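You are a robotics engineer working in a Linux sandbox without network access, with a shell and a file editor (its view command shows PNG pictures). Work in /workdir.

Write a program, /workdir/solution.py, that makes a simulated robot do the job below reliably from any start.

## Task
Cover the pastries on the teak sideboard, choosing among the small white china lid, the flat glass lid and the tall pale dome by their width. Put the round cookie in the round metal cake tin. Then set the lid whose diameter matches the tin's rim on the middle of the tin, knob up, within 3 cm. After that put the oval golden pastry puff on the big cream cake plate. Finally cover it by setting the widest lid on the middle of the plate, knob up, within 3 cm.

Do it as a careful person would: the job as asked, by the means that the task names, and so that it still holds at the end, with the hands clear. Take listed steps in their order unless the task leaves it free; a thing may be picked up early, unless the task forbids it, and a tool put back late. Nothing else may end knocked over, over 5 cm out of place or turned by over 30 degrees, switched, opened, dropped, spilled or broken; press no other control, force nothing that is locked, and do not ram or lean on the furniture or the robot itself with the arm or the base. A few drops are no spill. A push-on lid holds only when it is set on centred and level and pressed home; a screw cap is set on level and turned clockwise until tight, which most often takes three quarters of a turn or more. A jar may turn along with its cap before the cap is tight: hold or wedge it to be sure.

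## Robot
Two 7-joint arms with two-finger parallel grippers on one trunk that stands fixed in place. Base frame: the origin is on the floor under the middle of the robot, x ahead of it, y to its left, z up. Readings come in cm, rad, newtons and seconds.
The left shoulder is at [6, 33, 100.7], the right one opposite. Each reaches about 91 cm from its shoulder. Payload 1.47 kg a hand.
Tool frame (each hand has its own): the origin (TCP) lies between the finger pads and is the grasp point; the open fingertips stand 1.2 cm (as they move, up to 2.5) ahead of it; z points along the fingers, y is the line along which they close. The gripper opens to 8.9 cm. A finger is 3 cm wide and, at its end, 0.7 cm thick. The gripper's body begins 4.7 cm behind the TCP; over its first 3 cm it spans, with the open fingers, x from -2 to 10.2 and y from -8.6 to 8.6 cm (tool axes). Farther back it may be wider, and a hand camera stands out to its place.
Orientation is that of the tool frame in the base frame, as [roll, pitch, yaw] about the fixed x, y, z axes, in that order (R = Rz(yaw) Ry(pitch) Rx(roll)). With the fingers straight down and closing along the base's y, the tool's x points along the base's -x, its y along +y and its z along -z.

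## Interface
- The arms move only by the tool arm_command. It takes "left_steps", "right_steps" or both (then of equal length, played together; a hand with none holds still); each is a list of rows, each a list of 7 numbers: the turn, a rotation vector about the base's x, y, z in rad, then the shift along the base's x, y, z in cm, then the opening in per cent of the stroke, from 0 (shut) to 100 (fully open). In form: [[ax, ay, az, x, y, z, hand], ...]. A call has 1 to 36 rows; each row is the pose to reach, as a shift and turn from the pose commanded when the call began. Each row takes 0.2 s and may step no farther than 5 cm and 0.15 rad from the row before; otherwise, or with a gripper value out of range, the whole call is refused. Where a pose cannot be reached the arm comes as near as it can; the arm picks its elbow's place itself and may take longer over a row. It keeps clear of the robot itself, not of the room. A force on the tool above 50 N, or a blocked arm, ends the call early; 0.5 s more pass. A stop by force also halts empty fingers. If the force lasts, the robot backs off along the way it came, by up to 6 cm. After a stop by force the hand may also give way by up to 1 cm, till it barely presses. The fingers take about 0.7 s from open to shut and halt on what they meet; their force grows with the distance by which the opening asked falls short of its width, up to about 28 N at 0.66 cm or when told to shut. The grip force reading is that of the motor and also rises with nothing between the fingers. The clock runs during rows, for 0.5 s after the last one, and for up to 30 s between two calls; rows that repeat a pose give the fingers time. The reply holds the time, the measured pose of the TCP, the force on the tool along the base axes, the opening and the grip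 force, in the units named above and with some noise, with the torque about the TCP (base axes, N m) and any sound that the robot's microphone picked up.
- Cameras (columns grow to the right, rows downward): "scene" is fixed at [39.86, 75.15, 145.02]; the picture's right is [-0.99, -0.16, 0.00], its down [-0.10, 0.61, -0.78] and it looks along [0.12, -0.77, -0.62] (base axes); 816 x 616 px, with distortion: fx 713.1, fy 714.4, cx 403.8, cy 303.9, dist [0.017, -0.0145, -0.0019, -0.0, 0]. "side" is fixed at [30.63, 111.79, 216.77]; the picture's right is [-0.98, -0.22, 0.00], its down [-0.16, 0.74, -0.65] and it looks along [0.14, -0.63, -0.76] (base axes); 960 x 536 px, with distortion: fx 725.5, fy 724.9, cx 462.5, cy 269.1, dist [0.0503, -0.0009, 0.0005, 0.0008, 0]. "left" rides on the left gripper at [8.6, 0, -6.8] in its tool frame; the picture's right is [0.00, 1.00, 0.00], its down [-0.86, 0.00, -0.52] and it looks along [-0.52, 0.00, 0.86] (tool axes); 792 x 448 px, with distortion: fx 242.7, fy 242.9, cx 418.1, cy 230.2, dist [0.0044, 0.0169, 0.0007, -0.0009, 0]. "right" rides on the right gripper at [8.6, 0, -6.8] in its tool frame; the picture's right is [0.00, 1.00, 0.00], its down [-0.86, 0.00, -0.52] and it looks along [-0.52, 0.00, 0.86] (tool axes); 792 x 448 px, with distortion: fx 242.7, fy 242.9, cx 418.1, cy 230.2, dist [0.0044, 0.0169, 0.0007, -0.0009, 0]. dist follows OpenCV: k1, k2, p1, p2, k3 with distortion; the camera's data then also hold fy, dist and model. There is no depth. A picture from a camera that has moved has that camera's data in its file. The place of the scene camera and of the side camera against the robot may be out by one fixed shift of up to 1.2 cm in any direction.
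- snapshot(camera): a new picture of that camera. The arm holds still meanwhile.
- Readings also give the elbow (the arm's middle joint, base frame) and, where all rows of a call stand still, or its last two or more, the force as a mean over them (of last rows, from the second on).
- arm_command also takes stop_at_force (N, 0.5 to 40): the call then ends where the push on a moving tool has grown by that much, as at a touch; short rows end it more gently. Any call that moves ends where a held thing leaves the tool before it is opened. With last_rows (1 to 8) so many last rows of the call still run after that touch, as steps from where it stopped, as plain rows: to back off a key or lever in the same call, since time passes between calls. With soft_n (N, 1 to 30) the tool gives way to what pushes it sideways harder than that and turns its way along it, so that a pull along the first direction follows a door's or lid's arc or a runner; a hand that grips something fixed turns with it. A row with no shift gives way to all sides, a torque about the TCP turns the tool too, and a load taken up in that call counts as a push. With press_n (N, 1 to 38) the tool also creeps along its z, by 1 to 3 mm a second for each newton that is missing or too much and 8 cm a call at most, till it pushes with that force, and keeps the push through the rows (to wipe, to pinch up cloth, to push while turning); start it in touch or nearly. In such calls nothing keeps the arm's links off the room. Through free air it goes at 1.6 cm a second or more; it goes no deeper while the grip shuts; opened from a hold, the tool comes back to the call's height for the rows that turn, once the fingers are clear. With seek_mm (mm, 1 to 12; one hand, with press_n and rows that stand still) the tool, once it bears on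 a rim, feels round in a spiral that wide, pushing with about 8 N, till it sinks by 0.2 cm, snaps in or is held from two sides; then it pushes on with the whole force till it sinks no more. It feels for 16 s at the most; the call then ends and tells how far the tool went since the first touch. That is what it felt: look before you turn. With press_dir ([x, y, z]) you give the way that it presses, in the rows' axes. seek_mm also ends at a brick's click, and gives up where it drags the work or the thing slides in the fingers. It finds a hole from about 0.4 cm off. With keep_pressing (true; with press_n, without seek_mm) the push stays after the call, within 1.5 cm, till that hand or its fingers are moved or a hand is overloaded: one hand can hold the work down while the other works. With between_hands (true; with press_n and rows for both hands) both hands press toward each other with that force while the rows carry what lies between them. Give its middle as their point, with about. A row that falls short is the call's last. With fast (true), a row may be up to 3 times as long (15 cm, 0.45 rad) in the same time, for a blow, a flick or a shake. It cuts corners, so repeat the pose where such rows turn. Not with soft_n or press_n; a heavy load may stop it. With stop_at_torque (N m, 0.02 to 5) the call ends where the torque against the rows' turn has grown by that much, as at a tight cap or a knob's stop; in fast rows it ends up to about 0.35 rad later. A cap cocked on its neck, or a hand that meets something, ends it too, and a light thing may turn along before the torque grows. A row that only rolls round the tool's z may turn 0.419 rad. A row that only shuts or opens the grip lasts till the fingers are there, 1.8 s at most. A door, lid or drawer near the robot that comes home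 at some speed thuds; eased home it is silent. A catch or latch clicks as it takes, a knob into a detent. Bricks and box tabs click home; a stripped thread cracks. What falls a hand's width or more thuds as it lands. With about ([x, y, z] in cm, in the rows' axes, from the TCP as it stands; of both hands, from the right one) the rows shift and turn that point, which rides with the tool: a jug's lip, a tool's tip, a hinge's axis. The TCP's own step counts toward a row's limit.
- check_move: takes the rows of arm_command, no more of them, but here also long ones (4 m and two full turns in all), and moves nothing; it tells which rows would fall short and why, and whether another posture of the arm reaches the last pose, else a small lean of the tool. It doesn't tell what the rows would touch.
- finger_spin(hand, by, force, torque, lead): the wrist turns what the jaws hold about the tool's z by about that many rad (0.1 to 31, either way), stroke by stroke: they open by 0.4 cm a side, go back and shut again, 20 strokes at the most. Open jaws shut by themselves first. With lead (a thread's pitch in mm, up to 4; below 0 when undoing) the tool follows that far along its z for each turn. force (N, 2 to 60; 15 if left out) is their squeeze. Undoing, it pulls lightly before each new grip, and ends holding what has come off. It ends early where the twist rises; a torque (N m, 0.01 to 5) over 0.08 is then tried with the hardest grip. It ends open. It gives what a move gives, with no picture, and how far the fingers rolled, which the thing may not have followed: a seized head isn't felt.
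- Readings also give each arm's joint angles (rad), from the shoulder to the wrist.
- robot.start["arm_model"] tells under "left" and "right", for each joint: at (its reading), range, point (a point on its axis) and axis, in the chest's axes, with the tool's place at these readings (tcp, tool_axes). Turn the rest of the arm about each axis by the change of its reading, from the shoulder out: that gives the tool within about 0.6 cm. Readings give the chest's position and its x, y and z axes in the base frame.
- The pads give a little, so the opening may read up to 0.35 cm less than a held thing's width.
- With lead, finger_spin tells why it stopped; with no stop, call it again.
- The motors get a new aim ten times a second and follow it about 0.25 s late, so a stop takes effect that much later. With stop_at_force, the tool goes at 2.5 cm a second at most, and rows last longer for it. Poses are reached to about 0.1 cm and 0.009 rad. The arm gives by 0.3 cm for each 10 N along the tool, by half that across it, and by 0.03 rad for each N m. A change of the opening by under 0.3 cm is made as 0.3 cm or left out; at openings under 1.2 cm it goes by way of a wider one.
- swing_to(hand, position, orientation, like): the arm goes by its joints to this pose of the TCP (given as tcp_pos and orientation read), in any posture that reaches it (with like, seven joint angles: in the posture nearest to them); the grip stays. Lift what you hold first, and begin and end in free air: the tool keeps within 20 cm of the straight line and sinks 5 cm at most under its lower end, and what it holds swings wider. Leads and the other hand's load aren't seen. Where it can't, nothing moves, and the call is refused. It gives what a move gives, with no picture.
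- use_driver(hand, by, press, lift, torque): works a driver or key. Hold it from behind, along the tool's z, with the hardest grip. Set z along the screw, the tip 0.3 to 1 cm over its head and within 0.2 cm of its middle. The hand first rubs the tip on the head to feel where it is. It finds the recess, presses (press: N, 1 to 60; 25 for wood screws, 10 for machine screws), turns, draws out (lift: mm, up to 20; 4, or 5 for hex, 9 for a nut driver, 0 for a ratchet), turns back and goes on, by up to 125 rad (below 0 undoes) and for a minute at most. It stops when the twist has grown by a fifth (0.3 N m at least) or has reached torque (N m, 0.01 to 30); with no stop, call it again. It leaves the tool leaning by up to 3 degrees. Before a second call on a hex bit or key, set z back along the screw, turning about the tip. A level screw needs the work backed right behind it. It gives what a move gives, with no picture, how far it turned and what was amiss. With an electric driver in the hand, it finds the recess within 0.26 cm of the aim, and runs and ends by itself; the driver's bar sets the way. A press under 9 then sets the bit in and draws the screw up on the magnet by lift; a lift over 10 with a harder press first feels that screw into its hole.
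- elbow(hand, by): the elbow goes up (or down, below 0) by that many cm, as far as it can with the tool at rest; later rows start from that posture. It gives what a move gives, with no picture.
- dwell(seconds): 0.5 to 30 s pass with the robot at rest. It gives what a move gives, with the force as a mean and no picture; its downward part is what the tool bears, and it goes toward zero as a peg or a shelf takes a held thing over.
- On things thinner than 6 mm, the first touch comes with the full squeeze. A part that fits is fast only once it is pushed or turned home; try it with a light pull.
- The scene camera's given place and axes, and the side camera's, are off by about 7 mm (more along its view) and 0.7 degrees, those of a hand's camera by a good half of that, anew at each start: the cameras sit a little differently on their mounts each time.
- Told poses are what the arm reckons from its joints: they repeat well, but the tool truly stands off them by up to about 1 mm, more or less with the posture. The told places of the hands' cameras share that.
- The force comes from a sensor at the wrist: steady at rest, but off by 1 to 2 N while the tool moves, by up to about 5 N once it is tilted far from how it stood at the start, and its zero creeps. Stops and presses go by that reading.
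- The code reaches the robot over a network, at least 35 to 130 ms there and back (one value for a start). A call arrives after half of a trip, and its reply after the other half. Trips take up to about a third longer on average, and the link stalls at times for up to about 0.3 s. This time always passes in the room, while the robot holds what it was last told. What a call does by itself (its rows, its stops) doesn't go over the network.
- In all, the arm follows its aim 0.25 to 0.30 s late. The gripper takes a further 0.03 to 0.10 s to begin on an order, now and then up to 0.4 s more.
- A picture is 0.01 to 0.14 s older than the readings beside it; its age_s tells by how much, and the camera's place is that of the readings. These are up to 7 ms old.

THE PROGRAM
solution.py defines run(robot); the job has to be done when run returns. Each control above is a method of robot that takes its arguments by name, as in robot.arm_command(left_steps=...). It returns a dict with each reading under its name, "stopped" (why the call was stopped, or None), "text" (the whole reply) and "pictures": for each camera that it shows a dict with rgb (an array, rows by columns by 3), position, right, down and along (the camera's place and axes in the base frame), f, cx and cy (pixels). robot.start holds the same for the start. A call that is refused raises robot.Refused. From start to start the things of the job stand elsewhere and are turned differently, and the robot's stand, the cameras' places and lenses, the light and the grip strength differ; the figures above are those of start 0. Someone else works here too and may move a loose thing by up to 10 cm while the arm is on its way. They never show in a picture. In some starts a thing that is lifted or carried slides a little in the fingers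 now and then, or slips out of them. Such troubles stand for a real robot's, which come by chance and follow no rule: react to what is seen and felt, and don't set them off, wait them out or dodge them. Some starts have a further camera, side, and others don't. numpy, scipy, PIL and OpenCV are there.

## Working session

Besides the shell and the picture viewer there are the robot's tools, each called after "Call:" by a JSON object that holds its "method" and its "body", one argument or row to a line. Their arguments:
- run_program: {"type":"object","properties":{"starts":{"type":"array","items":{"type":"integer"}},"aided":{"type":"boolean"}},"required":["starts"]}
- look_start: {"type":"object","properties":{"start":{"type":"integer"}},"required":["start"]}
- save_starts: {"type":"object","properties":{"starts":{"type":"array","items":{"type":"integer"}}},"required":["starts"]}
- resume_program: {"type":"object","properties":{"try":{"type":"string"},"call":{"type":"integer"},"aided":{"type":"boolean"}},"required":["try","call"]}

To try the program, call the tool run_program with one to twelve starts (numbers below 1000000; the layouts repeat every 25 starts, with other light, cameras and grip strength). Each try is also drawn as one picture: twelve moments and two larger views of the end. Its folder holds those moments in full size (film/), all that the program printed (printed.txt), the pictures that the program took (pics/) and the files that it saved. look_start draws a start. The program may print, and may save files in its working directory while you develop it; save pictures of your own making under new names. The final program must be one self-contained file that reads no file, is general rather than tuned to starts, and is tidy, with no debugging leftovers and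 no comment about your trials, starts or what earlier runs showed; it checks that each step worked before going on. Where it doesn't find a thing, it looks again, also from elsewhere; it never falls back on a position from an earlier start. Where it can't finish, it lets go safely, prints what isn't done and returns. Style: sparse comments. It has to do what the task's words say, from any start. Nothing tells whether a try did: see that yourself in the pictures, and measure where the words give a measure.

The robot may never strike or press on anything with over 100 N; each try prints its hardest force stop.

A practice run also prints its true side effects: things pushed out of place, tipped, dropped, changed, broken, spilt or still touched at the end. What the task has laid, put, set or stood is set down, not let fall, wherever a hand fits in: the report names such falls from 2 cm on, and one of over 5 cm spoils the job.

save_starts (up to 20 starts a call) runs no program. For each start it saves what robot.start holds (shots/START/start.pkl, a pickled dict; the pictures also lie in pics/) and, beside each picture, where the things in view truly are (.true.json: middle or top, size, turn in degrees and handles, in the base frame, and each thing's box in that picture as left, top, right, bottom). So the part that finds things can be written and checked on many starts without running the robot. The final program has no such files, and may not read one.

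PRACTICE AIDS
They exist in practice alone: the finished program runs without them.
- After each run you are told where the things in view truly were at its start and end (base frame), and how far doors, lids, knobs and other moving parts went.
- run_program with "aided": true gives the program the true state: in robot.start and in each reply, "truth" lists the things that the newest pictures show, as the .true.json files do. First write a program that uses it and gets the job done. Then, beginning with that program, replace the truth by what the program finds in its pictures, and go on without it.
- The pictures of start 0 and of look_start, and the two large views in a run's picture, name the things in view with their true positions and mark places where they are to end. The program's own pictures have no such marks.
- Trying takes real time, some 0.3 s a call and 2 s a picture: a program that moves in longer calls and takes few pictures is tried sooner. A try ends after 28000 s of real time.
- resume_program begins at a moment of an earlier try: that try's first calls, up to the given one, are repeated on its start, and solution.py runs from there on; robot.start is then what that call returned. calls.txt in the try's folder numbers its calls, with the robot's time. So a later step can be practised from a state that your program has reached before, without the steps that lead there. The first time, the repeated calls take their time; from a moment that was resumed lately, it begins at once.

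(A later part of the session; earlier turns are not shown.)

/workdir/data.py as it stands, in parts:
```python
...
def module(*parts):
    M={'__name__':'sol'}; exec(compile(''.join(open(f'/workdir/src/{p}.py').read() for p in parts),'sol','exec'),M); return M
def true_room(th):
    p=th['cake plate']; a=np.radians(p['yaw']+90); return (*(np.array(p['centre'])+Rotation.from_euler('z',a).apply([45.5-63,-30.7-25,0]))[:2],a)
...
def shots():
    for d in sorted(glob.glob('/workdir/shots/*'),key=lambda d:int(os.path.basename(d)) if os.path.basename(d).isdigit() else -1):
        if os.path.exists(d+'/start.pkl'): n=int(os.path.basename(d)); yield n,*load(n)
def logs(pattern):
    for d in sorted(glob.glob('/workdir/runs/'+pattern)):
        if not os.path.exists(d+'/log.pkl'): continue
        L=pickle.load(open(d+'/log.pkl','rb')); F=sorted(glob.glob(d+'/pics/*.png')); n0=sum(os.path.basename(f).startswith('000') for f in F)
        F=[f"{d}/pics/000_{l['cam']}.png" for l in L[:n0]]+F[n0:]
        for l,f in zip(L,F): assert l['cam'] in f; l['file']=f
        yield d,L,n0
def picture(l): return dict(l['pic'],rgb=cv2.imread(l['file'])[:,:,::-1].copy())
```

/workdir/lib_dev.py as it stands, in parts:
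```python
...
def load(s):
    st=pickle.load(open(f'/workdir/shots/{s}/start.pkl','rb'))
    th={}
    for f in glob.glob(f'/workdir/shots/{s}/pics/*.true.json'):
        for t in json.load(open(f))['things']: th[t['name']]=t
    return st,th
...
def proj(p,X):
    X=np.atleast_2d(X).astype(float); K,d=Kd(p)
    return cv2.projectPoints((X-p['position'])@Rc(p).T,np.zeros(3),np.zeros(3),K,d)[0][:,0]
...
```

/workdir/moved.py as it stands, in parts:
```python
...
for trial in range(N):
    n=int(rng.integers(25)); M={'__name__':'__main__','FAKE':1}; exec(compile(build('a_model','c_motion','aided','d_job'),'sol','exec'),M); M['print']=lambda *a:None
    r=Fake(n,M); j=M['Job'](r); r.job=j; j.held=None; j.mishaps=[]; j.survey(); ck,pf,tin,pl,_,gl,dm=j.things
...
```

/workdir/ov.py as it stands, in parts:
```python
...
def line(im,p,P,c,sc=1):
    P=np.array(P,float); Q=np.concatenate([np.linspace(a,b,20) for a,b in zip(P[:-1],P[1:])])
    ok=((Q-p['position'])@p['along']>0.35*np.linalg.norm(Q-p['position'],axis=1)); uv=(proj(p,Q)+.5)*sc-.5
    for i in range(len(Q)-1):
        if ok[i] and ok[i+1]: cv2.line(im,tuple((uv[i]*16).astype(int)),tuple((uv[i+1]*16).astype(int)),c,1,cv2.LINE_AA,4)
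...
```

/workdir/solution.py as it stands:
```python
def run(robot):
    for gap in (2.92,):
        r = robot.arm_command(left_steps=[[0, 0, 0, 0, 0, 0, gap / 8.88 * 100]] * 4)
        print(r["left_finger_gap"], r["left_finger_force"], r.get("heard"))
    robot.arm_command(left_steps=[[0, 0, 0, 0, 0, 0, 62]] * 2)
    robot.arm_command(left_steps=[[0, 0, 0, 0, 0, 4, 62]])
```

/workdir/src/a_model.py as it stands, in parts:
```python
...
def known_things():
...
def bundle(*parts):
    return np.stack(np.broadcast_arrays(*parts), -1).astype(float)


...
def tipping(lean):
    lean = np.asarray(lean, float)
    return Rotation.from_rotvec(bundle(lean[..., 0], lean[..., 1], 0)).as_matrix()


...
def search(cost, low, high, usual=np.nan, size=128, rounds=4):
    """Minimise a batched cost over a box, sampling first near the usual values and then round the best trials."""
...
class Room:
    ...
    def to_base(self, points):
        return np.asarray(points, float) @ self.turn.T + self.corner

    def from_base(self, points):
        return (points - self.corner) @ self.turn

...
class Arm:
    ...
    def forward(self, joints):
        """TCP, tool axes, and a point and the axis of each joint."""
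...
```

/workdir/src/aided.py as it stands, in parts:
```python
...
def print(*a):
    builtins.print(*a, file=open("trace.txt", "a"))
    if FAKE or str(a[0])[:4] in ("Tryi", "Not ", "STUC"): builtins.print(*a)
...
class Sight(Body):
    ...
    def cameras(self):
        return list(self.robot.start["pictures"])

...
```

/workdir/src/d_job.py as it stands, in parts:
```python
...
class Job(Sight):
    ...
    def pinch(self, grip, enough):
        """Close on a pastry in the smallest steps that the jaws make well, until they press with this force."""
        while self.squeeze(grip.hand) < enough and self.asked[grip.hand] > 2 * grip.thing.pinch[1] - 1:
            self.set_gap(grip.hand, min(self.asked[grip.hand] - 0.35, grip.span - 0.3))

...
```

```bash
cd /workdir; cat lib_dev.py mont.py; ls runs | tail -40; ls shots/0 shots/0/pics; python -c "
import json
print(json.dumps(json.load(open('shots/0/pics/000_scene.true.json')))[:3500])"; cat src/exp1.py src/aided_tail.py
```

```text
import pickle, json, glob, numpy as np, cv2
def load(s):
    st=pickle.load(open(f'/workdir/shots/{s}/start.pkl','rb'))
    th={}
    for f in glob.glob(f'/workdir/shots/{s}/pics/*.true.json'):
        for t in json.load(open(f))['things']: th[t['name']]=t
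    return st,th
np.set_printoptions(precision=2,suppress=True,linewidth=160)
def Kd(p): return np.array([[p['f'],0,p['cx']],[0,p.get('fy',p['f']),p['cy']],[0,0,1.]]),np.array(p.get('dist',[0]*5),float)
def Rc(p): return np.array([p['right'],p['down'],p['along']],float)
def proj(p,X):
    X=np.atleast_2d(X).astype(float); K,d=Kd(p)
    return cv2.projectPoints((X-p['position'])@Rc(p).T,np.zeros(3),np.zeros(3),K,d)[0][:,0]
def rays(p,uv):
    K,d=Kd(p); n=cv2.undistortPoints(np.atleast_2d(uv).astype(float)[:,None],K,d)[:,0]
    r=np.c_[n,np.ones(len(n))]@Rc(p); return r/np.linalg.norm(r,axis=1)[:,None]
def onz(p,uv,z):
    r=rays(p,uv); o=np.array(p['position']); return o+r*((z-o[2])/r[:,2])[:,None]
def toS(th):
    "base -> frame of layout 0"
    a=np.radians(-90-th['cake plate']['yaw']); R=np.array([[np.cos(a),-np.sin(a),0],[np.sin(a),np.cos(a),0],[0,0,1]])
    t=np.array([63,25,83.9])-R@th['cake plate']['centre']; return R,t
def camS(p,th):
    R,t=toS(th); q=dict(p); q['position']=R@p['position']+t
    for k in ('right','down','along'): q[k]=R@p[k]
    return q
def tri(obs):
    A=np.zeros((3,3));b=np.zeros(3)
    for p,uv in obs:
        r=rays(p,uv)[0]; M=np.eye(3)-np.outer(r,r); A+=M; b+=M@p['position']
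    return np.linalg.solve(A,b)
def loadpic(f):
    p=json.load(open(f.replace('.png','.json')))
    for k in ('position','right','down','along'): p[k]=np.array(p[k],float)
    p['rgb']=cv2.imread(f)[:,:,::-1].copy(); return p
import sys,cv2,numpy as np
out=sys.argv[1]; cols=int(sys.argv[2]); sc=float(sys.argv[3]); fs=sys.argv[4:]
ims=[cv2.imread(f) for f in fs]; 
ims=[cv2.resize(i,None,fx=sc,fy=sc,interpolation=cv2.INTER_AREA) for i in ims]
H=max(i.shape[0] for i in ims); W=max(i.shape[1] for i in ims)
rows=(len(ims)+cols-1)//cols; o=np.zeros((rows*H,cols*W,3),np.uint8)
for k,(i,f) in enumerate(zip(ims,fs)):
    cv2.putText(i,'/'.join(f.split('/')[-3::2]),(3,12),0,.4,(0,255,0),1); o[k//cols*H:k//cols*H+i.shape[0],k%cols*W:k%cols*W+i.shape[1]]=i
cv2.imwrite(out,o)
003_start0
004_start0
006_start0
006_start25
006_start50
007_start27
007_start29
007_start35
007_start37
007_start44
007_start46
007_start47
007_start48
008_start14
008_start22
008_start23
008_start7
009_start29
009_start35
009_start37
009_start44
009_start46
009_start48
010_start22
010_start29
010_start44
010_start48
011_start29
012_start29
shots/0:
pics
start.pkl

shots/0/pics:
000_left.json
000_left.png
000_left.true.json
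000_right.json
000_right.png
000_right.true.json
000_scene.json
000_scene.png
000_scene.true.json
000_side.json
000_side.png
000_side.true.json
{"time_s": 0.0, "things": [{"name": "cashew cookie", "centre": [53.1, -13.7, 83.4], "size": [4.8, 4.8, 0.9], "yaw": 81.0, "tilt": 0, "foot_top_z": [83.0, 83.9], "box": [400, 252, 427, 272]}, {"name": "round cake tin", "centre": [59.0, 0.0, 86.0], "size": [17.1, 18.0, 6.0], "yaw": -90.0, "tilt": 0, "foot_top_z": [83.0, 89.0], "box": [285, 243, 418, 356]}, {"name": "glass pot lid", "centre": [79.0, 1.0, 85.2], "size": [17.8, 17.8, 4.4], "yaw": -90.0, "tilt": 0, "foot_top_z": [83.0, 87.4], "box": [146, 263, 281, 347]}, {"name": "curry puff", "centre": [50.3, -23.5, 84.3], "size": [6.8, 3.8, 2.5], "yaw": -128.0, "tilt": 0, "foot_top_z": [83.0, 85.5], "box": [417, 212, 454, 236]}, {"name": "cake plate", "centre": [63.0, 25.0, 83.9], "size": [25.9, 25.9, 1.8], "yaw": -90.0, "tilt": 0, "foot_top_z": [83.0, 84.8], "box": [140, 355, 395, 552]}, {"name": "cake dome", "centre": [72.7, -19.0, 89.5], "size": [19.8, 20.8, 13.1], "yaw": -90.0, "tilt": 0, "foot_top_z": [83.0, 96.1], "box": [226, 149, 360, 270]}, {"name": "big black oven door", "centre": [48.0, -57.4, 103.1], "handles": [[44.2, -57.3, 117.5]], "moves": "turns", "axis": [0.0, -1.0, 0.0], "pivot": [48.2, -61.0, 85.4], "now": 0.0, "shut_open": [0.0, 88.0], "box": [451, 39, 479, 201]}]}


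def run(robot):
    job = Job(robot)
    try:
        job.do()
    except (Stuck, SystemExit) as e:
        print("STUCK", e)
        return
    job.watch(job.room.to_base([19, 40, TOP]), 38)
    job.look(job.cameras(), job.things)


_plan = Job.plan_grip
def plan_grip(self, hand, thing, goal, path, size):
    t0 = time.process_time(); g, v = _plan(self, hand, thing, goal, path, size)
    print(f"PLAN {thing.name} {hand} cost {v:.1f} hd {np.degrees(g.heading):.0f} tilt {np.degrees(g.tilt):.0f} roll {np.degrees(g.roll):.0f} swing {np.degrees(g.swing):.0f} short {g.short:.1f} aside {g.aside[:2]} span {g.span:.1f} skew {np.degrees(wrap(2 * (g.heading - thing.yaw)) / 2):.0f} V {(path[1:3, :2] - thing.at[:2]).ravel().round(1)} H {path[4, 2]:.1f} cpu {time.process_time() - t0:.2f}")
    if v > 40:
        keys = np.stack([self.pose(hand), g.hover(), *(g.pose(p) for p in (thing.at, *path[1:4])), *self.setting_poses(g, goal, path[4, 2])])[None]
        arm = self.arms[hand]; skip = between(keys[:, :2], 9, .5).shape[1] - 1; P = between(keys, 9, .5)
        fr, miss = arm.follow(self.joints(hand), P); mid, rad = arm.spheres([f[:, skip:] for f in fr], np.reshape(thing.opening(g.heading), (1, 1))); out = []
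        for i, gp in enumerate(self.room.gaps(mid, self.solids(thing))):
            c = (outside(*gp) - rad)[0]; k = np.unravel_index(c.argmin(), c.shape)
            if c.min() < 1.5: out.append(f"s{i}:{c.min():.1f}@{k[0]}/b{k[1]}")
        print("PLAN    binds", *out, "miss", miss[0, skip:].max().round(2), "@", miss[0, skip:].argmax(), "of", P.shape[1] - skip)
    return g, v
Job.plan_grip = plan_grip
```

View /workdir/shots/0/pics/000_scene.png

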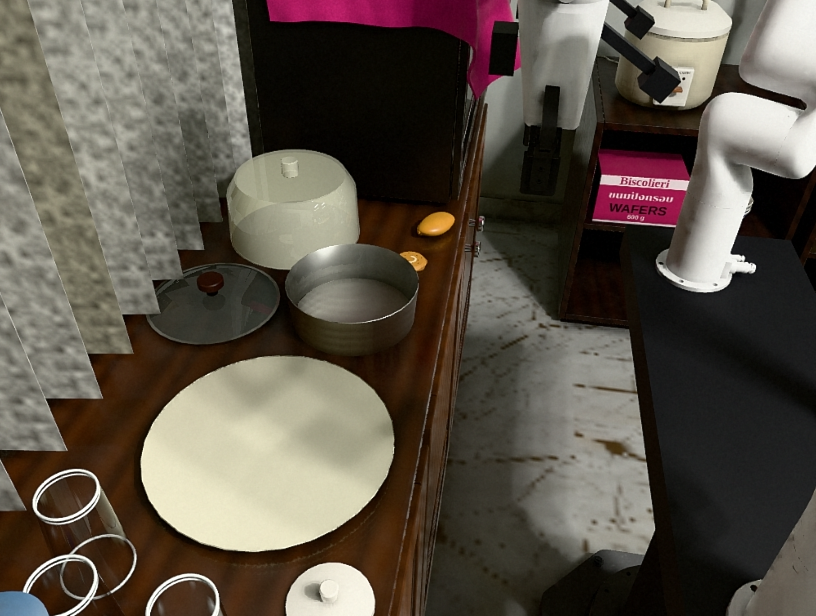

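```bash
cd /workdir; python - <<'E'
from data import *
for d,L,n0 in logs('009_start44'):
    print(n0,len(L)); print([(i,l['cam'][:2],''.join(t[0] for t in l['things']),(l['held'] or '')[:2]) for i,l in enumerate(L) if l['cam'] in('left','right')])
    fs=[l['file'] for l in L[n0:] if l['cam'] in('left','right')]
    import subprocess
    fs=[fs[i] for i in (0,1,2,3,4,5,6,7,8,9,10,11,12,13,14,15)]
    subprocess.run(['python','mont.py','m.png','4','0.5',*fs])
E
```

```text
4 70
[(1, 'ri', 'cptpcgd', ''), (2, 'le', 'cptpcgd', ''), (4, 'le', 'cptpcgd', ''), (6, 'le', 'cptd', ''), (7, 'le', 'c', ''), (8, 'le', 'c', ''), (10, 'ri', 't', 'co'), (11, 'le', 't', 'co'), (14, 'ri', 't', 'co'), (15, 'le', 't', 'co'), (18, 'ri', 'tc', ''), (19, 'le', 'tc', ''), (21, 'le', 'ctpgd', ''), (22, 'le', 'g', ''), (23, 'le', 'g', ''), (25, 'ri', 't', 'gl'), (26, 'le', 't', 'gl'), (29, 'ri', 't', 'gl'), (30, 'le', 't', 'gl'), (33, 'ri', 'tg', ''), (34, 'le', 'tg', ''), (36, 'le', 'pd', ''), (37, 'le', 'p', ''), (38, 'le', 'p', ''), (40, 'ri', 'p', 'pu'), (41, 'le', 'p', 'pu'), (44, 'ri', 'p', 'pu'), (45, 'le', 'p', 'pu'), (48, 'ri', 'pp', ''), (49, 'le', 'pp', ''), (51, 'ri', 'ctgd', ''), (52, 'ri', 'd', ''), (53, 'ri', 'd', ''), (55, 'ri', 'p', 'do'), (56, 'le', 'p', 'do'), (59, 'ri', 'p', 'do'), (60, 'le', 'p', 'do'), (63, 'ri', 'pd', ''), (64, 'le', 'pd', ''), (67, 'ri', 'cptpcgd', ''), (68, 'le', 'cptpcgd', '')]
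```

View /workdir/m.png

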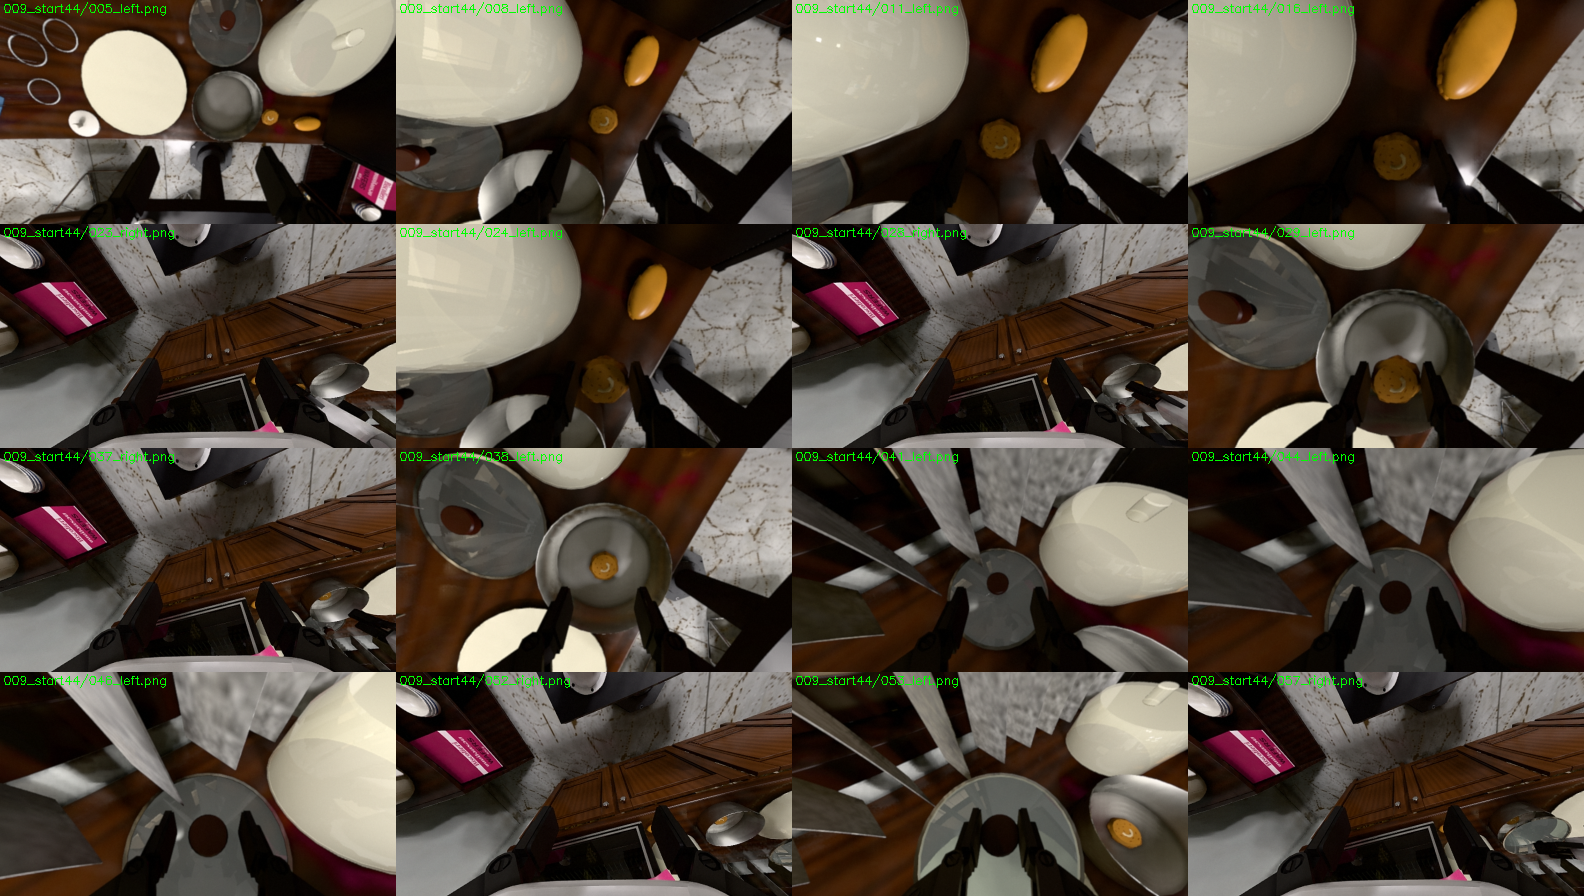

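```bash
cd /workdir; python - <<'E'
from data import *
import subprocess
for d,L,n0 in logs('009_start44'):
    fs=[L[i]['file'] for i in (30,34,36,38,45,49,51,52,53,55,59,63,60,64,67,68)]
    subprocess.run(['python','mont.py','m.png','4','0.5',*fs])
    fs=[L[i]['file'] for i in (13,16,28,31,43,46,58,61,62,65,66,69)]
    print([(L[i]['cam']) for i in (13,16,28,31,43,46,58,61,62,65,66,69)])
    subprocess.run(['python','mont.py','m2.png','4','0.42',*fs])
E
```

```text
['scene', 'side', 'scene', 'side', 'scene', 'side', 'scene', 'side', 'scene', 'side', 'scene', 'side']
```

View /workdir/m.png

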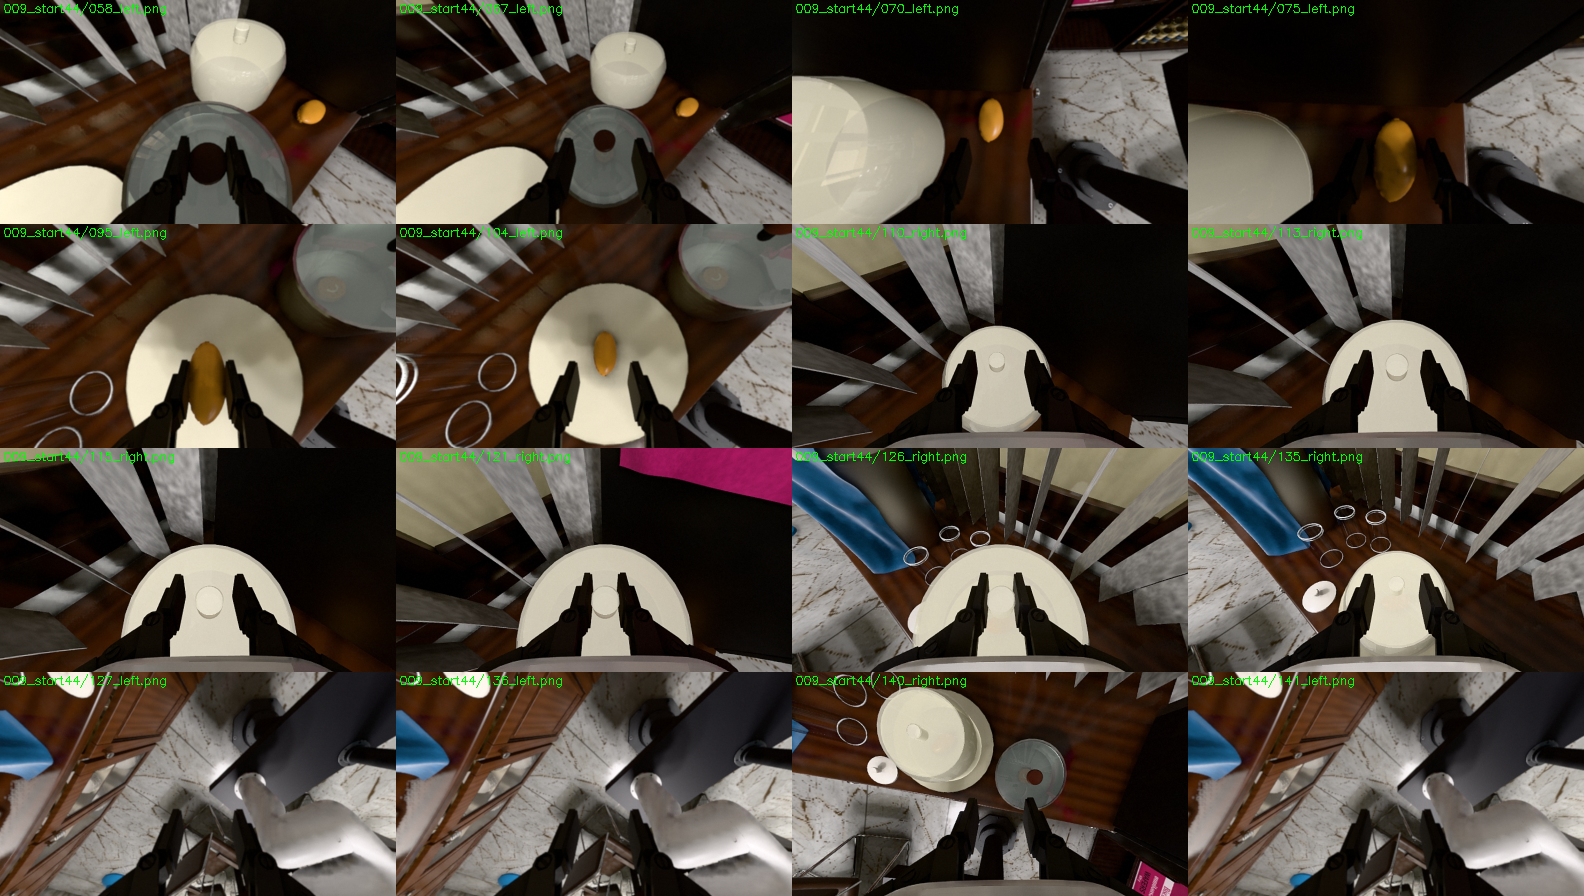

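View /workdir/m2.png

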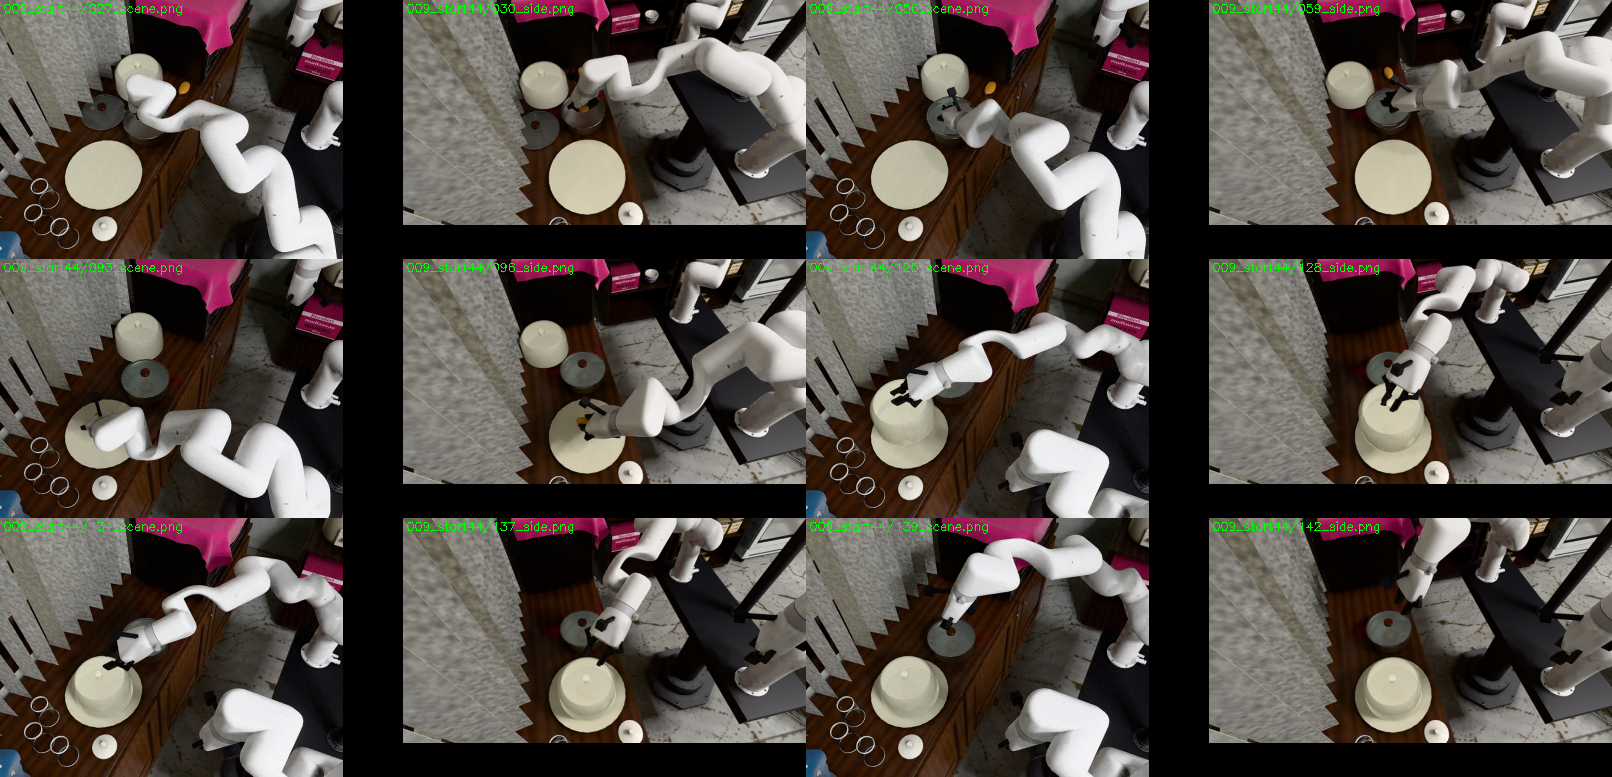

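```bash
cd /workdir; grep -h MOVED runs/*/trace.txt | awk '{print $2,$3,$4}' | sed 's/\[.*//' | sort | uniq -c; grep -H "MOVED \(round\|cake plate\)" runs/*/trace.txt | head
cat > src/b_view.py <<'E'


def ramp(value, low, high):
    return np.clip((value - low) / (high - low), 0, 1)


def surfaces(rgb):
    """How much each pixel looks like each kind of surface, from 0 to 1."""
    red, green, blue = cv2.split(cv2.GaussianBlur(rgb.astype(np.float32), (0, 0), 1))
    level = np.maximum(np.maximum(red, green), blue) + 8
    reddish, yellowish = (red - green) / level, (green - blue) / level
    plain = ramp(np.abs(reddish + yellowish), 0.42, 0.3) * ramp(np.abs(reddish), 0.22, 0.12)
    return {"golden": ramp(yellowish - reddish, -0.08, 0) * ramp(reddish + yellowish, 0.4, 0.5) * ramp(green, 20, 34),
            "wood": ramp(reddish, 0.14, 0.26) * ramp(yellowish - reddish, 0.02, -0.06) * ramp(yellowish, 0, 0.1),
            "pink": ramp(reddish, 0.35, 0.55) * ramp(yellowish, -0.05, -0.15) * ramp(red, 40, 70),
            "pale": plain * ramp(green, 70, 130),
            "grey": plain * ramp(green, 18, 36) * (1 - 0.7 * ramp(green, 140, 190)),
            "shade": np.log(green + 10)}
E
cat > cls.py <<'E'
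import sys; from data import *
M=module('a_model','b_view')
def cmap(rgb):
    s=M['surfaces'](rgb); o=0
    for k,c in dict(golden=(0,255,255),wood=(20,60,130),pink=(255,0,255),pale=(255,130,0),grey=(0,160,0)).items(): o=o+s[k][...,None]*np.float32(c)
    return np.clip(o,0,255).astype(np.uint8)
if __name__=='__main__':
    cols,sc=int(sys.argv[1]),float(sys.argv[2]); ims=[cv2.resize(cmap(cv2.imread(f)[:,:,::-1]),None,fx=sc,fy=sc,interpolation=cv2.INTER_AREA) for f in sys.argv[3:]]
    H=max(i.shape[0] for i in ims); W=max(i.shape[1] for i in ims); o=np.zeros((-(-len(ims)//cols)*H,cols*W,3),np.uint8)
    for k,i in enumerate(ims): cv2.putText(i,sys.argv[3+k].split('/')[-3],(3,12),0,.45,(255,255,255),1); o[k//cols*H:k//cols*H+i.shape[0],k%cols*W:k%cols*W+i.shape[1]]=i
    cv2.imwrite('m.png',o)
E
python cls.py 5 0.39 $(for s in 0 1 2 3 4 5 6 7 8 9 10 11 12 13 14 15 16 17 18 19; do echo shots/$s/pics/000_scene.png; done)
```

```text
    104 back blind slat
      6 cake dome 
     22 cashew cookie 
      9 curry puff 
    113 drinking glass 
      9 glass pot lid
      1 round cake tin
    133 thai tea box
runs/008_start7/trace.txt:   MOVED round cake tin [59.  0. 86.] -> [59.3  0.7 86. ] yaw -87.0 tilt 0
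```

View /workdir/m.png

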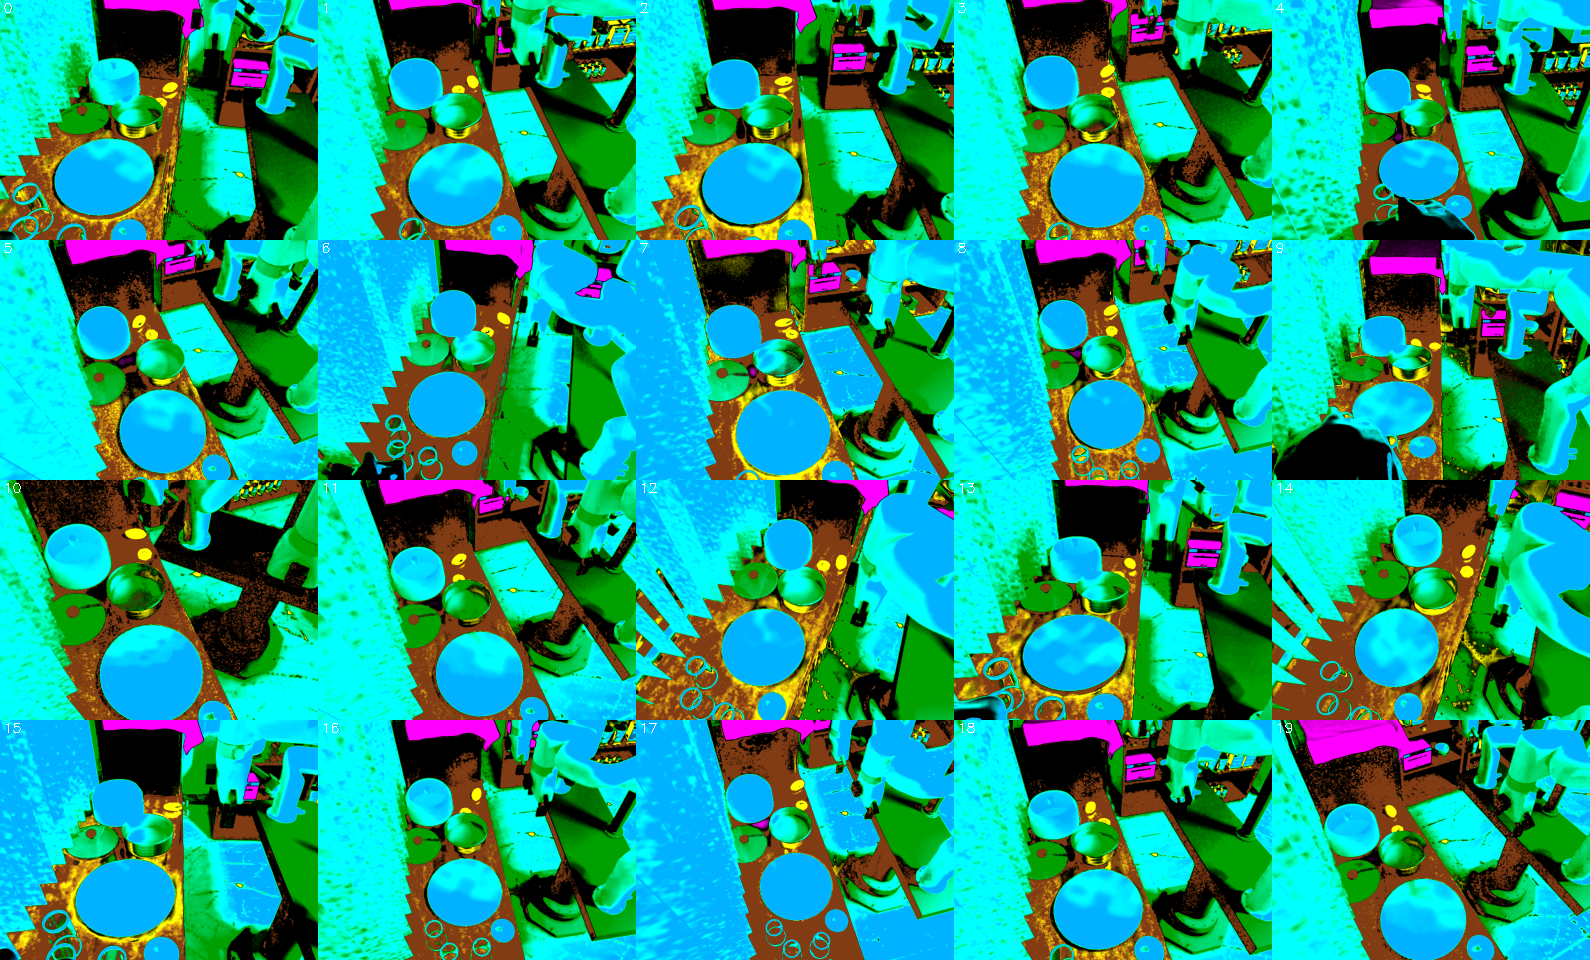

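```bash
cd /workdir; cat > ortho.py <<'E'
from data import *; from lib_dev import proj
M=module('a_model','b_view')
def warp(pic,P):
    uv=proj(pic,P.reshape(-1,3)).reshape(*P.shape[:2],2).astype(np.float32)
    q=(P-pic['position'])@np.array([pic['right'],pic['down'],pic['along']]).T
    ok=(q[...,2]>1)&(np.hypot(q[...,0],q[...,1])<2.2*q[...,2])&(uv[...,0]>0)&(uv[...,1]>0)&(uv[...,0]<pic['rgb'].shape[1]-1)&(uv[...,1]<pic['rgb'].shape[0]-1)
    return cv2.remap(pic['rgb'],uv[...,0],uv[...,1],cv2.INTER_LINEAR).astype(float)*ok[...,None],ok
if __name__=='__main__':
    K=8; u,z=np.meshgrid(np.arange(45,-10,-1/K),np.arange(125,80,-1/K)); out={}
    for n,st,th in shots():
        room=M['Room'](*true_room(th))
        for cam in ('scene','side'):
            if cam in st['pictures']:
                im,ok=warp(st['pictures'][cam],room.to_base(np.stack([u,0*u,z],-1))); a=out.setdefault(cam,[0,0]); a[0]=a[0]+im; a[1]=a[1]+ok
    for d,L,n0 in logs('00[79]*'):
        room=M['Room'](*true_room(L[n0]['truth']))
        for l in L[n0:]:
            if l['cam'] in('left','right') and room.from_base(np.array(l['pic']['position']))[1]>15 and room.from_base(np.array(l['pic']['position']))[0]>8 and l['pic']['position'][2]>105:
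                im,ok=warp(picture(l),room.to_base(np.stack([u,0*u,z],-1))); a=out.setdefault('hand',[0,0]); a[0]=a[0]+im; a[1]=a[1]+ok
    ims=[]
    for k,(s,c) in out.items():
        im=(255*(s/np.maximum(c,1)[...,None]/255)**.6).astype(np.uint8)[:,:,::-1].copy()
        for uu in range(40,-10,-10): cv2.putText(im,str(uu),((45-uu)*K,355),0,.4,(0,255,0),1); cv2.line(im,((45-uu)*K,0),((45-uu)*K,400),(0,120,0),1)
        for zz in range(120,80,-10): cv2.putText(im,str(zz),(0,(125-zz)*K),0,.4,(0,255,0),1); cv2.line(im,(0,(125-zz)*K),(500,(125-zz)*K),(0,120,0),1)
        ims.append(im)
    top=np.hstack(ims)
    K=6; v,u=np.meshgrid(np.arange(100,-10,-1/K),np.arange(55,-10,-1/K)); out={}
    for n,st,th in shots():
        room=M['Room'](*true_room(th)); im,ok=warp(st['pictures']['scene'],room.to_base(np.stack([u,v,0*u+83],-1))); a=out.setdefault('scene',[0,0]); a[0]=a[0]+im; a[1]=a[1]+ok
    for d,L,n0 in logs('00[789]*'):
        if len(L)<=n0: continue
        room=M['Room'](*true_room(L[n0]['truth'])); im,ok=warp(picture(L[n0]),room.to_base(np.stack([u,v,0*u+83],-1))); a=out.setdefault('hand',[0,0]); a[0]=a[0]+im; a[1]=a[1]+ok
    ims=[]
    for k,(s,c) in out.items():
        im=(255*(s/np.maximum(c,1)[...,None]/255)**.6).astype(np.uint8)[:,:,::-1].copy()
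        for vv in range(90,-10,-10): cv2.putText(im,str(vv),((100-vv)*K,385),0,.4,(0,255,0),1); cv2.line(im,((100-vv)*K,360),((100-vv)*K,400),(0,220,0),1)
        for uu in range(50,-10,-10): cv2.putText(im,str(uu),(0,(55-uu)*K),0,.4,(0,255,0),1); cv2.line(im,(0,(55-uu)*K),(40,(55-uu)*K),(0,220,0),1)
        ims.append(im)
    cv2.imwrite('m.png',np.vstack([top,np.hstack(ims)]))
E
python ortho.py
```

```text
(no output)
```

View /workdir/m.png

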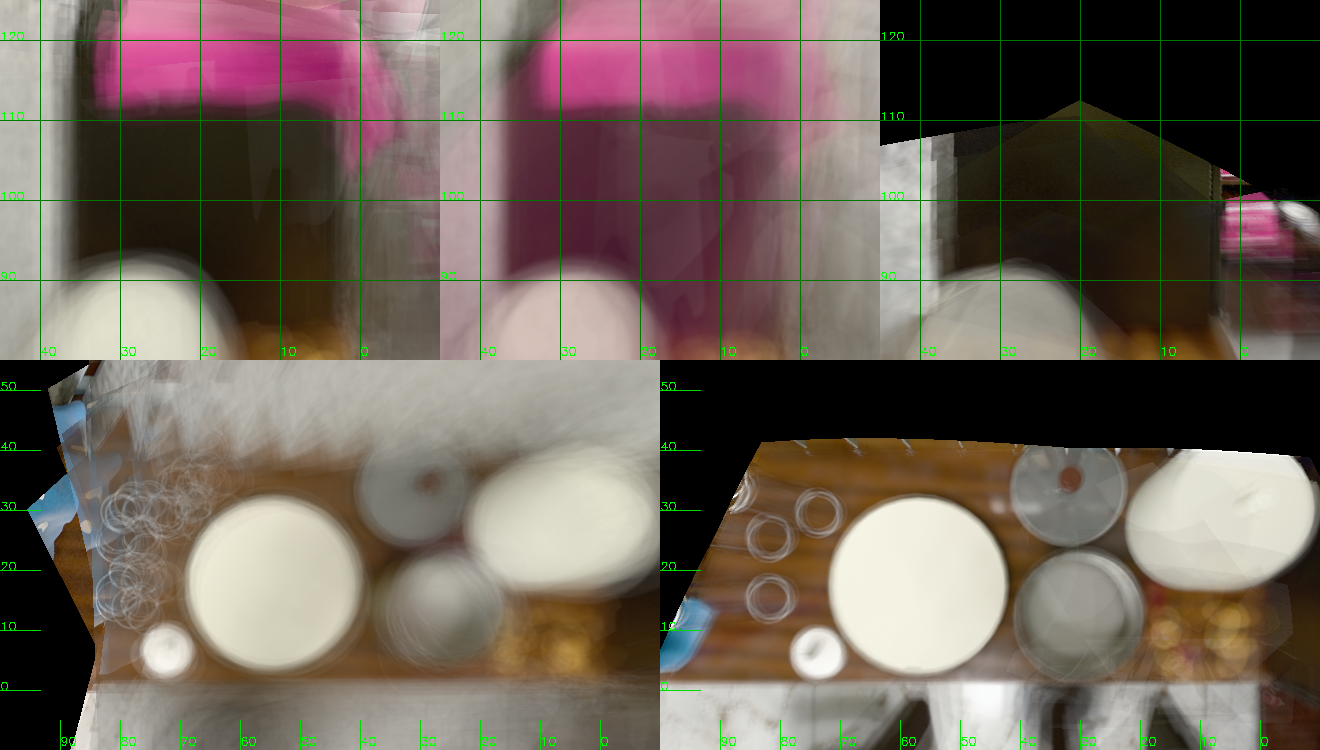

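```bash
cd /workdir; cat > src/b_view.py <<'E'


def ramp(value, low, high):
    return np.clip((value - low) / (high - low), 0, 1)


def surfaces(colour):
    """How much each pixel looks like each kind of surface, from 0 to 1."""
    red, green, blue = cv2.split(colour)
    level = np.maximum(np.maximum(red, green), blue) + 8
    reddish, yellowish = (red - green) / level, (green - blue) / level
    plain = ramp(np.abs(reddish + yellowish), 0.42, 0.3) * ramp(np.abs(reddish), 0.22, 0.12)
    return {"golden": ramp(yellowish - reddish, -0.08, 0) * ramp(reddish + yellowish, 0.4, 0.5) * ramp(green, 20, 34),
            "wood": ramp(reddish, 0.14, 0.26) * ramp(yellowish - reddish, 0.1, 0) * ramp(yellowish, 0, 0.1),
            "pink": ramp(reddish, 0.35, 0.55) * ramp(yellowish, -0.05, -0.15) * ramp(red, 40, 70),
            "pale": plain * ramp(green, 70, 130),
            "grey": plain * ramp(green, 18, 36) * (1 - 0.7 * ramp(green, 140, 190))}


def outline(rings, states, eye, offsets, count):
    """Points [state, direction, offset, xyz] across the silhouette of a thing. A state is place, yaw, lean and scale."""
    turn = tipping(states[:, 4:6]) @ Rotation.from_euler("z", states[:, 3:4]).as_matrix()
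    x, y, z = np.einsum("nab,na->bn", turn, eye - states[:, :3])[..., None, None]
    angles = np.arange(count)[:, None] * 2 * np.pi / count
    cos, sin, rings = np.cos(angles), np.sin(angles), np.array(rings, float)
    slope = ((rings[:, 0] - x) * cos - y * sin + rings[:, 1]) / np.maximum(z - rings[:, 2], 0.5)
    shift, radius, height = np.moveaxis(rings[slope.argmax(-1)], -1, 0)[..., None]
    radius = radius * states[:, 6, None, None] + offsets
    local = bundle(shift + radius * cos, radius * sin, height).reshape(len(states), -1, 3)
    return (states[:, None, :3] + local @ turn.swapaxes(1, 2)).reshape(*radius.shape, 3)


class View:
    """One picture, with the robot's spheres blanked out."""

    def __init__(self, picture, shift, middles, radii):
        lens = np.array([[picture["f"], 0, picture["cx"]], [0, picture.get("fy", picture["f"]), picture["cy"]], [0, 0, 1]])
        rgb = cv2.undistort(np.ascontiguousarray(picture["rgb"]), lens, np.array(picture.get("dist", np.zeros(5)), float))
        colour = cv2.GaussianBlur(rgb.astype(np.float32), (0, 0), 0.8)
        self.eye, self.focal = np.array(picture["position"]) + shift, picture["f"]
        self.matrix = lens @ [picture[axis] for axis in ("right", "down", "along")]
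        self.kinds, self.shades = surfaces(colour), np.log(colour[..., ::2] + 10)
        rows, columns = np.mgrid[2:rgb.shape[0]:4, 2:rgb.shape[1]:4]
        rays = (bundle(columns, rows, 1) @ np.linalg.inv(self.matrix).T).astype(np.float32)
        rays /= np.linalg.norm(rays, axis=-1, keepdims=True)
        middles = (middles - self.eye).astype(np.float32)
        tangents = (middles ** 2).sum(1) - radii ** 2
        blocked = (rays @ middles[tangents > 4].T > np.sqrt(tangents[tangents > 4])).any(-1)
        blocked = cv2.resize(blocked.astype(np.uint8), rgb.shape[1::-1], interpolation=cv2.INTER_NEAREST)
        self.shades[cv2.dilate(blocked | (rgb.max(-1) == 0) & ~inner_part(rgb), np.ones((5, 5))) > 0] = np.nan

    def pixels(self, points):
        image = (points - self.eye) @ self.matrix.T
        return np.clip(image[..., :2] / np.maximum(image[..., 2:], 0.1), -9999, 9999).astype(np.float32)

    def layer(self, kind, covers=()):
        """What is needed to match one kind of surface, with the outlines of other things blanked out."""
        layer = np.dstack([self.shades, self.kinds[kind], self.kinds["wood"] * (1 - self.kinds[kind])])
        for cover in covers:
            cv2.fillConvexPoly(layer, cv2.convexHull(self.pixels(cover).astype(np.int32)), (np.nan,) * 4)
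        return layer

    def probe(self, layer, points):
        """At points [trial, probe, offset], half of them on each side of an edge: its sharpness, and what lies on each side."""
        pixels = self.pixels(points.reshape(len(points), -1, 3))
        values = cv2.remap(layer, pixels, None, cv2.INTER_LINEAR, borderValue=(np.nan,) * 4)
        inner, outer = np.moveaxis(values.reshape(*points.shape[:2], 2, -1, 4), (2, 4), (0, 1))
        edge = ramp(np.maximum(np.abs(inner[0] - outer[0]), np.abs(inner[1] - outer[1])), 0.1, 0.7)
        return edge, inner[2], inner[3], outer[2]

    def match(self, layer, points):
        """From 1 where the kind of surface ends at these edges, to below 0 where bare wood shows instead."""
        edge, own, wood, _ = self.probe(layer, points)
        return np.nan_to_num(edge * own - 0.7 * wood).mean((1, 2))

    def likeness(self, layer, thing, states, slack):
        """How well the thing is seen in each state; with a slack of some cm the match is rough and quick."""
        pixel = np.linalg.norm(states[:, :3].mean(0) - self.eye) / self.focal
        spread = np.array([slack]) if slack else max(1.5 * pixel, 0.025 * thing.radius) * np.array([1, 2.5])
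        offsets, count = np.r_[-spread, spread], 16 if slack else 48
        rim = self.match(layer, outline(thing.rings, states, self.eye, offsets, count))
        if thing.colour != "grey" or not thing.knob:
            return rim
        dark_knob = outline([(0, thing.knob[0], thing.pinch[2])], states, self.eye, offsets, count // 2)
        edge, glass, _, around = self.probe(layer, dark_knob)
        return 0.6 * rim + 0.4 * np.nan_to_num(edge * around - glass).mean((1, 2))


def inner_part(rgb):
    mask = np.zeros(rgb.shape[:2], bool)
    mask[12:-12, 12:-12] = True
    return mask
E
cat > ev1.py <<'E'
import sys,time; from data import *
M=module('a_model','b_view','c_motion'); globals().update({k:M[k] for k in ('View','Arm','known_things','search','outline','Room','HANDS')})
st0=load(0)[0]
def spheres(reading,arms):
    P=[a.spheres(a.forward(np.array(reading[h+'_joint angles'])[None]),reading[h+'_finger_gap']) for h,a in arms.items()]
    return np.concatenate([p[0][0] for p in P]),np.concatenate([p[1] for p in P])+.2
def tstate(t,name): return np.array([*t['centre'][:2],t['foot_top_z'][0],np.radians(t['yaw'])*(name=='puff'),0,0,1])
if __name__=='__main__':
    arms={h:Arm(st0,h) for h in HANDS}; R=[]
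    for d,L,n0 in logs('00[79]_*'):
        for i,l in enumerate(L):
            if l['cam'] in('scene','side') and i>n0+1 and i%3: continue
            t0=time.process_time(); v=View(picture(l),0,*spheres(l['reading'],arms)); t1=time.process_time()
            for th in known_things():
                t=l['truth'].get(TRUE[th.name])
                if th.name[0] and th.name not in l['things'] or not t or t.get('tilt',0)>8 or th.name==l['held']: continue
                s=tstate(t,th.name); lay=v.layer(th.colour); r=np.array([1,1,0,.3*(th.name=='puff'),0,0,0])*(2.5 if l['cam'] in('scene','side') else 1.2)
                b,c=search(lambda S:-v.likeness(lay,th,S,0),s-r,s+r,size=64)
                e=(b-s)[:4]; ax=np.array([l['pic']['right'],l['pic']['down']])
                R.append((d[-11:],i,l['cam'],th.name,l['held'],len(l['things']),-c,np.linalg.norm(s[:3]-v.eye),*e,e[:3]@ax[0],t1-t0,time.process_time()-t1))
    pickle.dump(R,open('ev1.pkl','wb'))
    for name in TRUE:
        for grp,f in (('fixed',lambda r:r[2] in('scene','side') and r[5]==7),('survey',lambda r:r[2] in HANDS and r[5]==7 and r[1]>=3 and r[1]<=4 and r[7]<70 and r[6]>.05),('close',lambda r:r[2] in HANDS and r[5]==1 and not r[4])):
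            A=np.array([r[6:] for r in R if r[3]==name and f(r)])
            if len(A): print(f"{name:10}{grp:7} n{len(A):3} score {np.percentile(A[:,0],[0,10,50,100])} err {np.percentile(np.hypot(A[:,2],A[:,3]),[50,90,100])} side {np.abs(A[:,6]).max():.2f} yaw {np.degrees(A[:,5].mean()):.0f}±{np.degrees(A[:,5].std()):.0f} t {A[:,-2].mean():.2f} {A[:,-1].mean():.2f}")
E
python ev1.py
```

```text
cookie    fixed   n 52 score [0.   0.   0.65 0.99] err [1.05 2.59 3.45] side 2.30 yaw 0±0 t 0.10 0.02
cookie    survey  n 14 score [0.95 0.96 0.98 1.  ] err [0.5  0.77 0.96] side 0.58 yaw 0±0 t 0.06 0.01
cookie    close   n 46 score [0.   0.14 0.63 0.95] err [0.57 0.92 1.24] side 0.81 yaw 0±0 t 0.06 0.01
puff      fixed   n 52 score [0.   0.   0.83 0.97] err [1.34 2.47 2.6 ] side 1.77 yaw -2±24 t 0.10 0.03
puff      survey  n 14 score [0.82 0.83 0.9  0.97] err [0.74 1.05 1.07] side 0.98 yaw 4±8 t 0.06 0.03
puff      close   n 18 score [0.45 0.49 0.62 0.79] err [0.7  1.14 1.21] side 1.06 yaw 2±13 t 0.06 0.01
tin       fixed   n 52 score [0.23 0.55 0.68 0.95] err [0.96 2.21 2.44] side 1.92 yaw 0±0 t 0.10 0.05
tin       survey  n 14 score [0.42 0.51 0.56 0.7 ] err [0.41 0.88 1.  ] side 0.58 yaw 0±0 t 0.06 0.04
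plate     fixed   n 52 score [0.4  0.43 0.46 0.51] err [1.11 2.   2.54] side 1.80 yaw 0±0 t 0.10 0.06
plate     survey  n 14 score [0.4  0.4  0.42 0.48] err [1.26 1.56 1.7 ] side 1.17 yaw 0±0 t 0.06 0.05
glass lid fixed   n 52 score [0.5  0.56 0.63 0.91] err [1.02 2.04 2.35] side 1.93 yaw 0±0 t 0.10 0.09
glass lid survey  n 14 score [0.5  0.52 0.58 0.64] err [0.56 0.69 0.72] side 0.67 yaw 0±0 t 0.06 0.08
glass lid close   n 21 score [0.43 0.44 0.61 0.72] err [0.48 0.61 0.9 ] side 0.69 yaw 0±0 t 0.06 0.02
dome      fixed   n 52 score [0.18 0.39 0.61 0.79] err [1.   2.39 3.21] side 2.00 yaw 0±0 t 0.10 0.11
dome      survey  n 14 score [0.46 0.47 0.51 0.61] err [0.57 0.88 1.19] side 0.79 yaw 0±0 t 0.06 0.09
dome      close   n 16 score [0.15 0.27 0.44 0.58] err [1.15 1.26 1.7 ] side 1.08 yaw 0±0 t 0.06 0.01
china lid fixed   n 46 score [0.   0.56 0.97 1.  ] err [0.93 1.67 2.2 ] side 1.87 yaw 0±0 t 0.10 0.07
china lid survey  n 12 score [0.99 0.99 1.   1.  ] err [0.82 1.21 1.24] side 1.20 yaw 0±0 t 0.06 0.06
```

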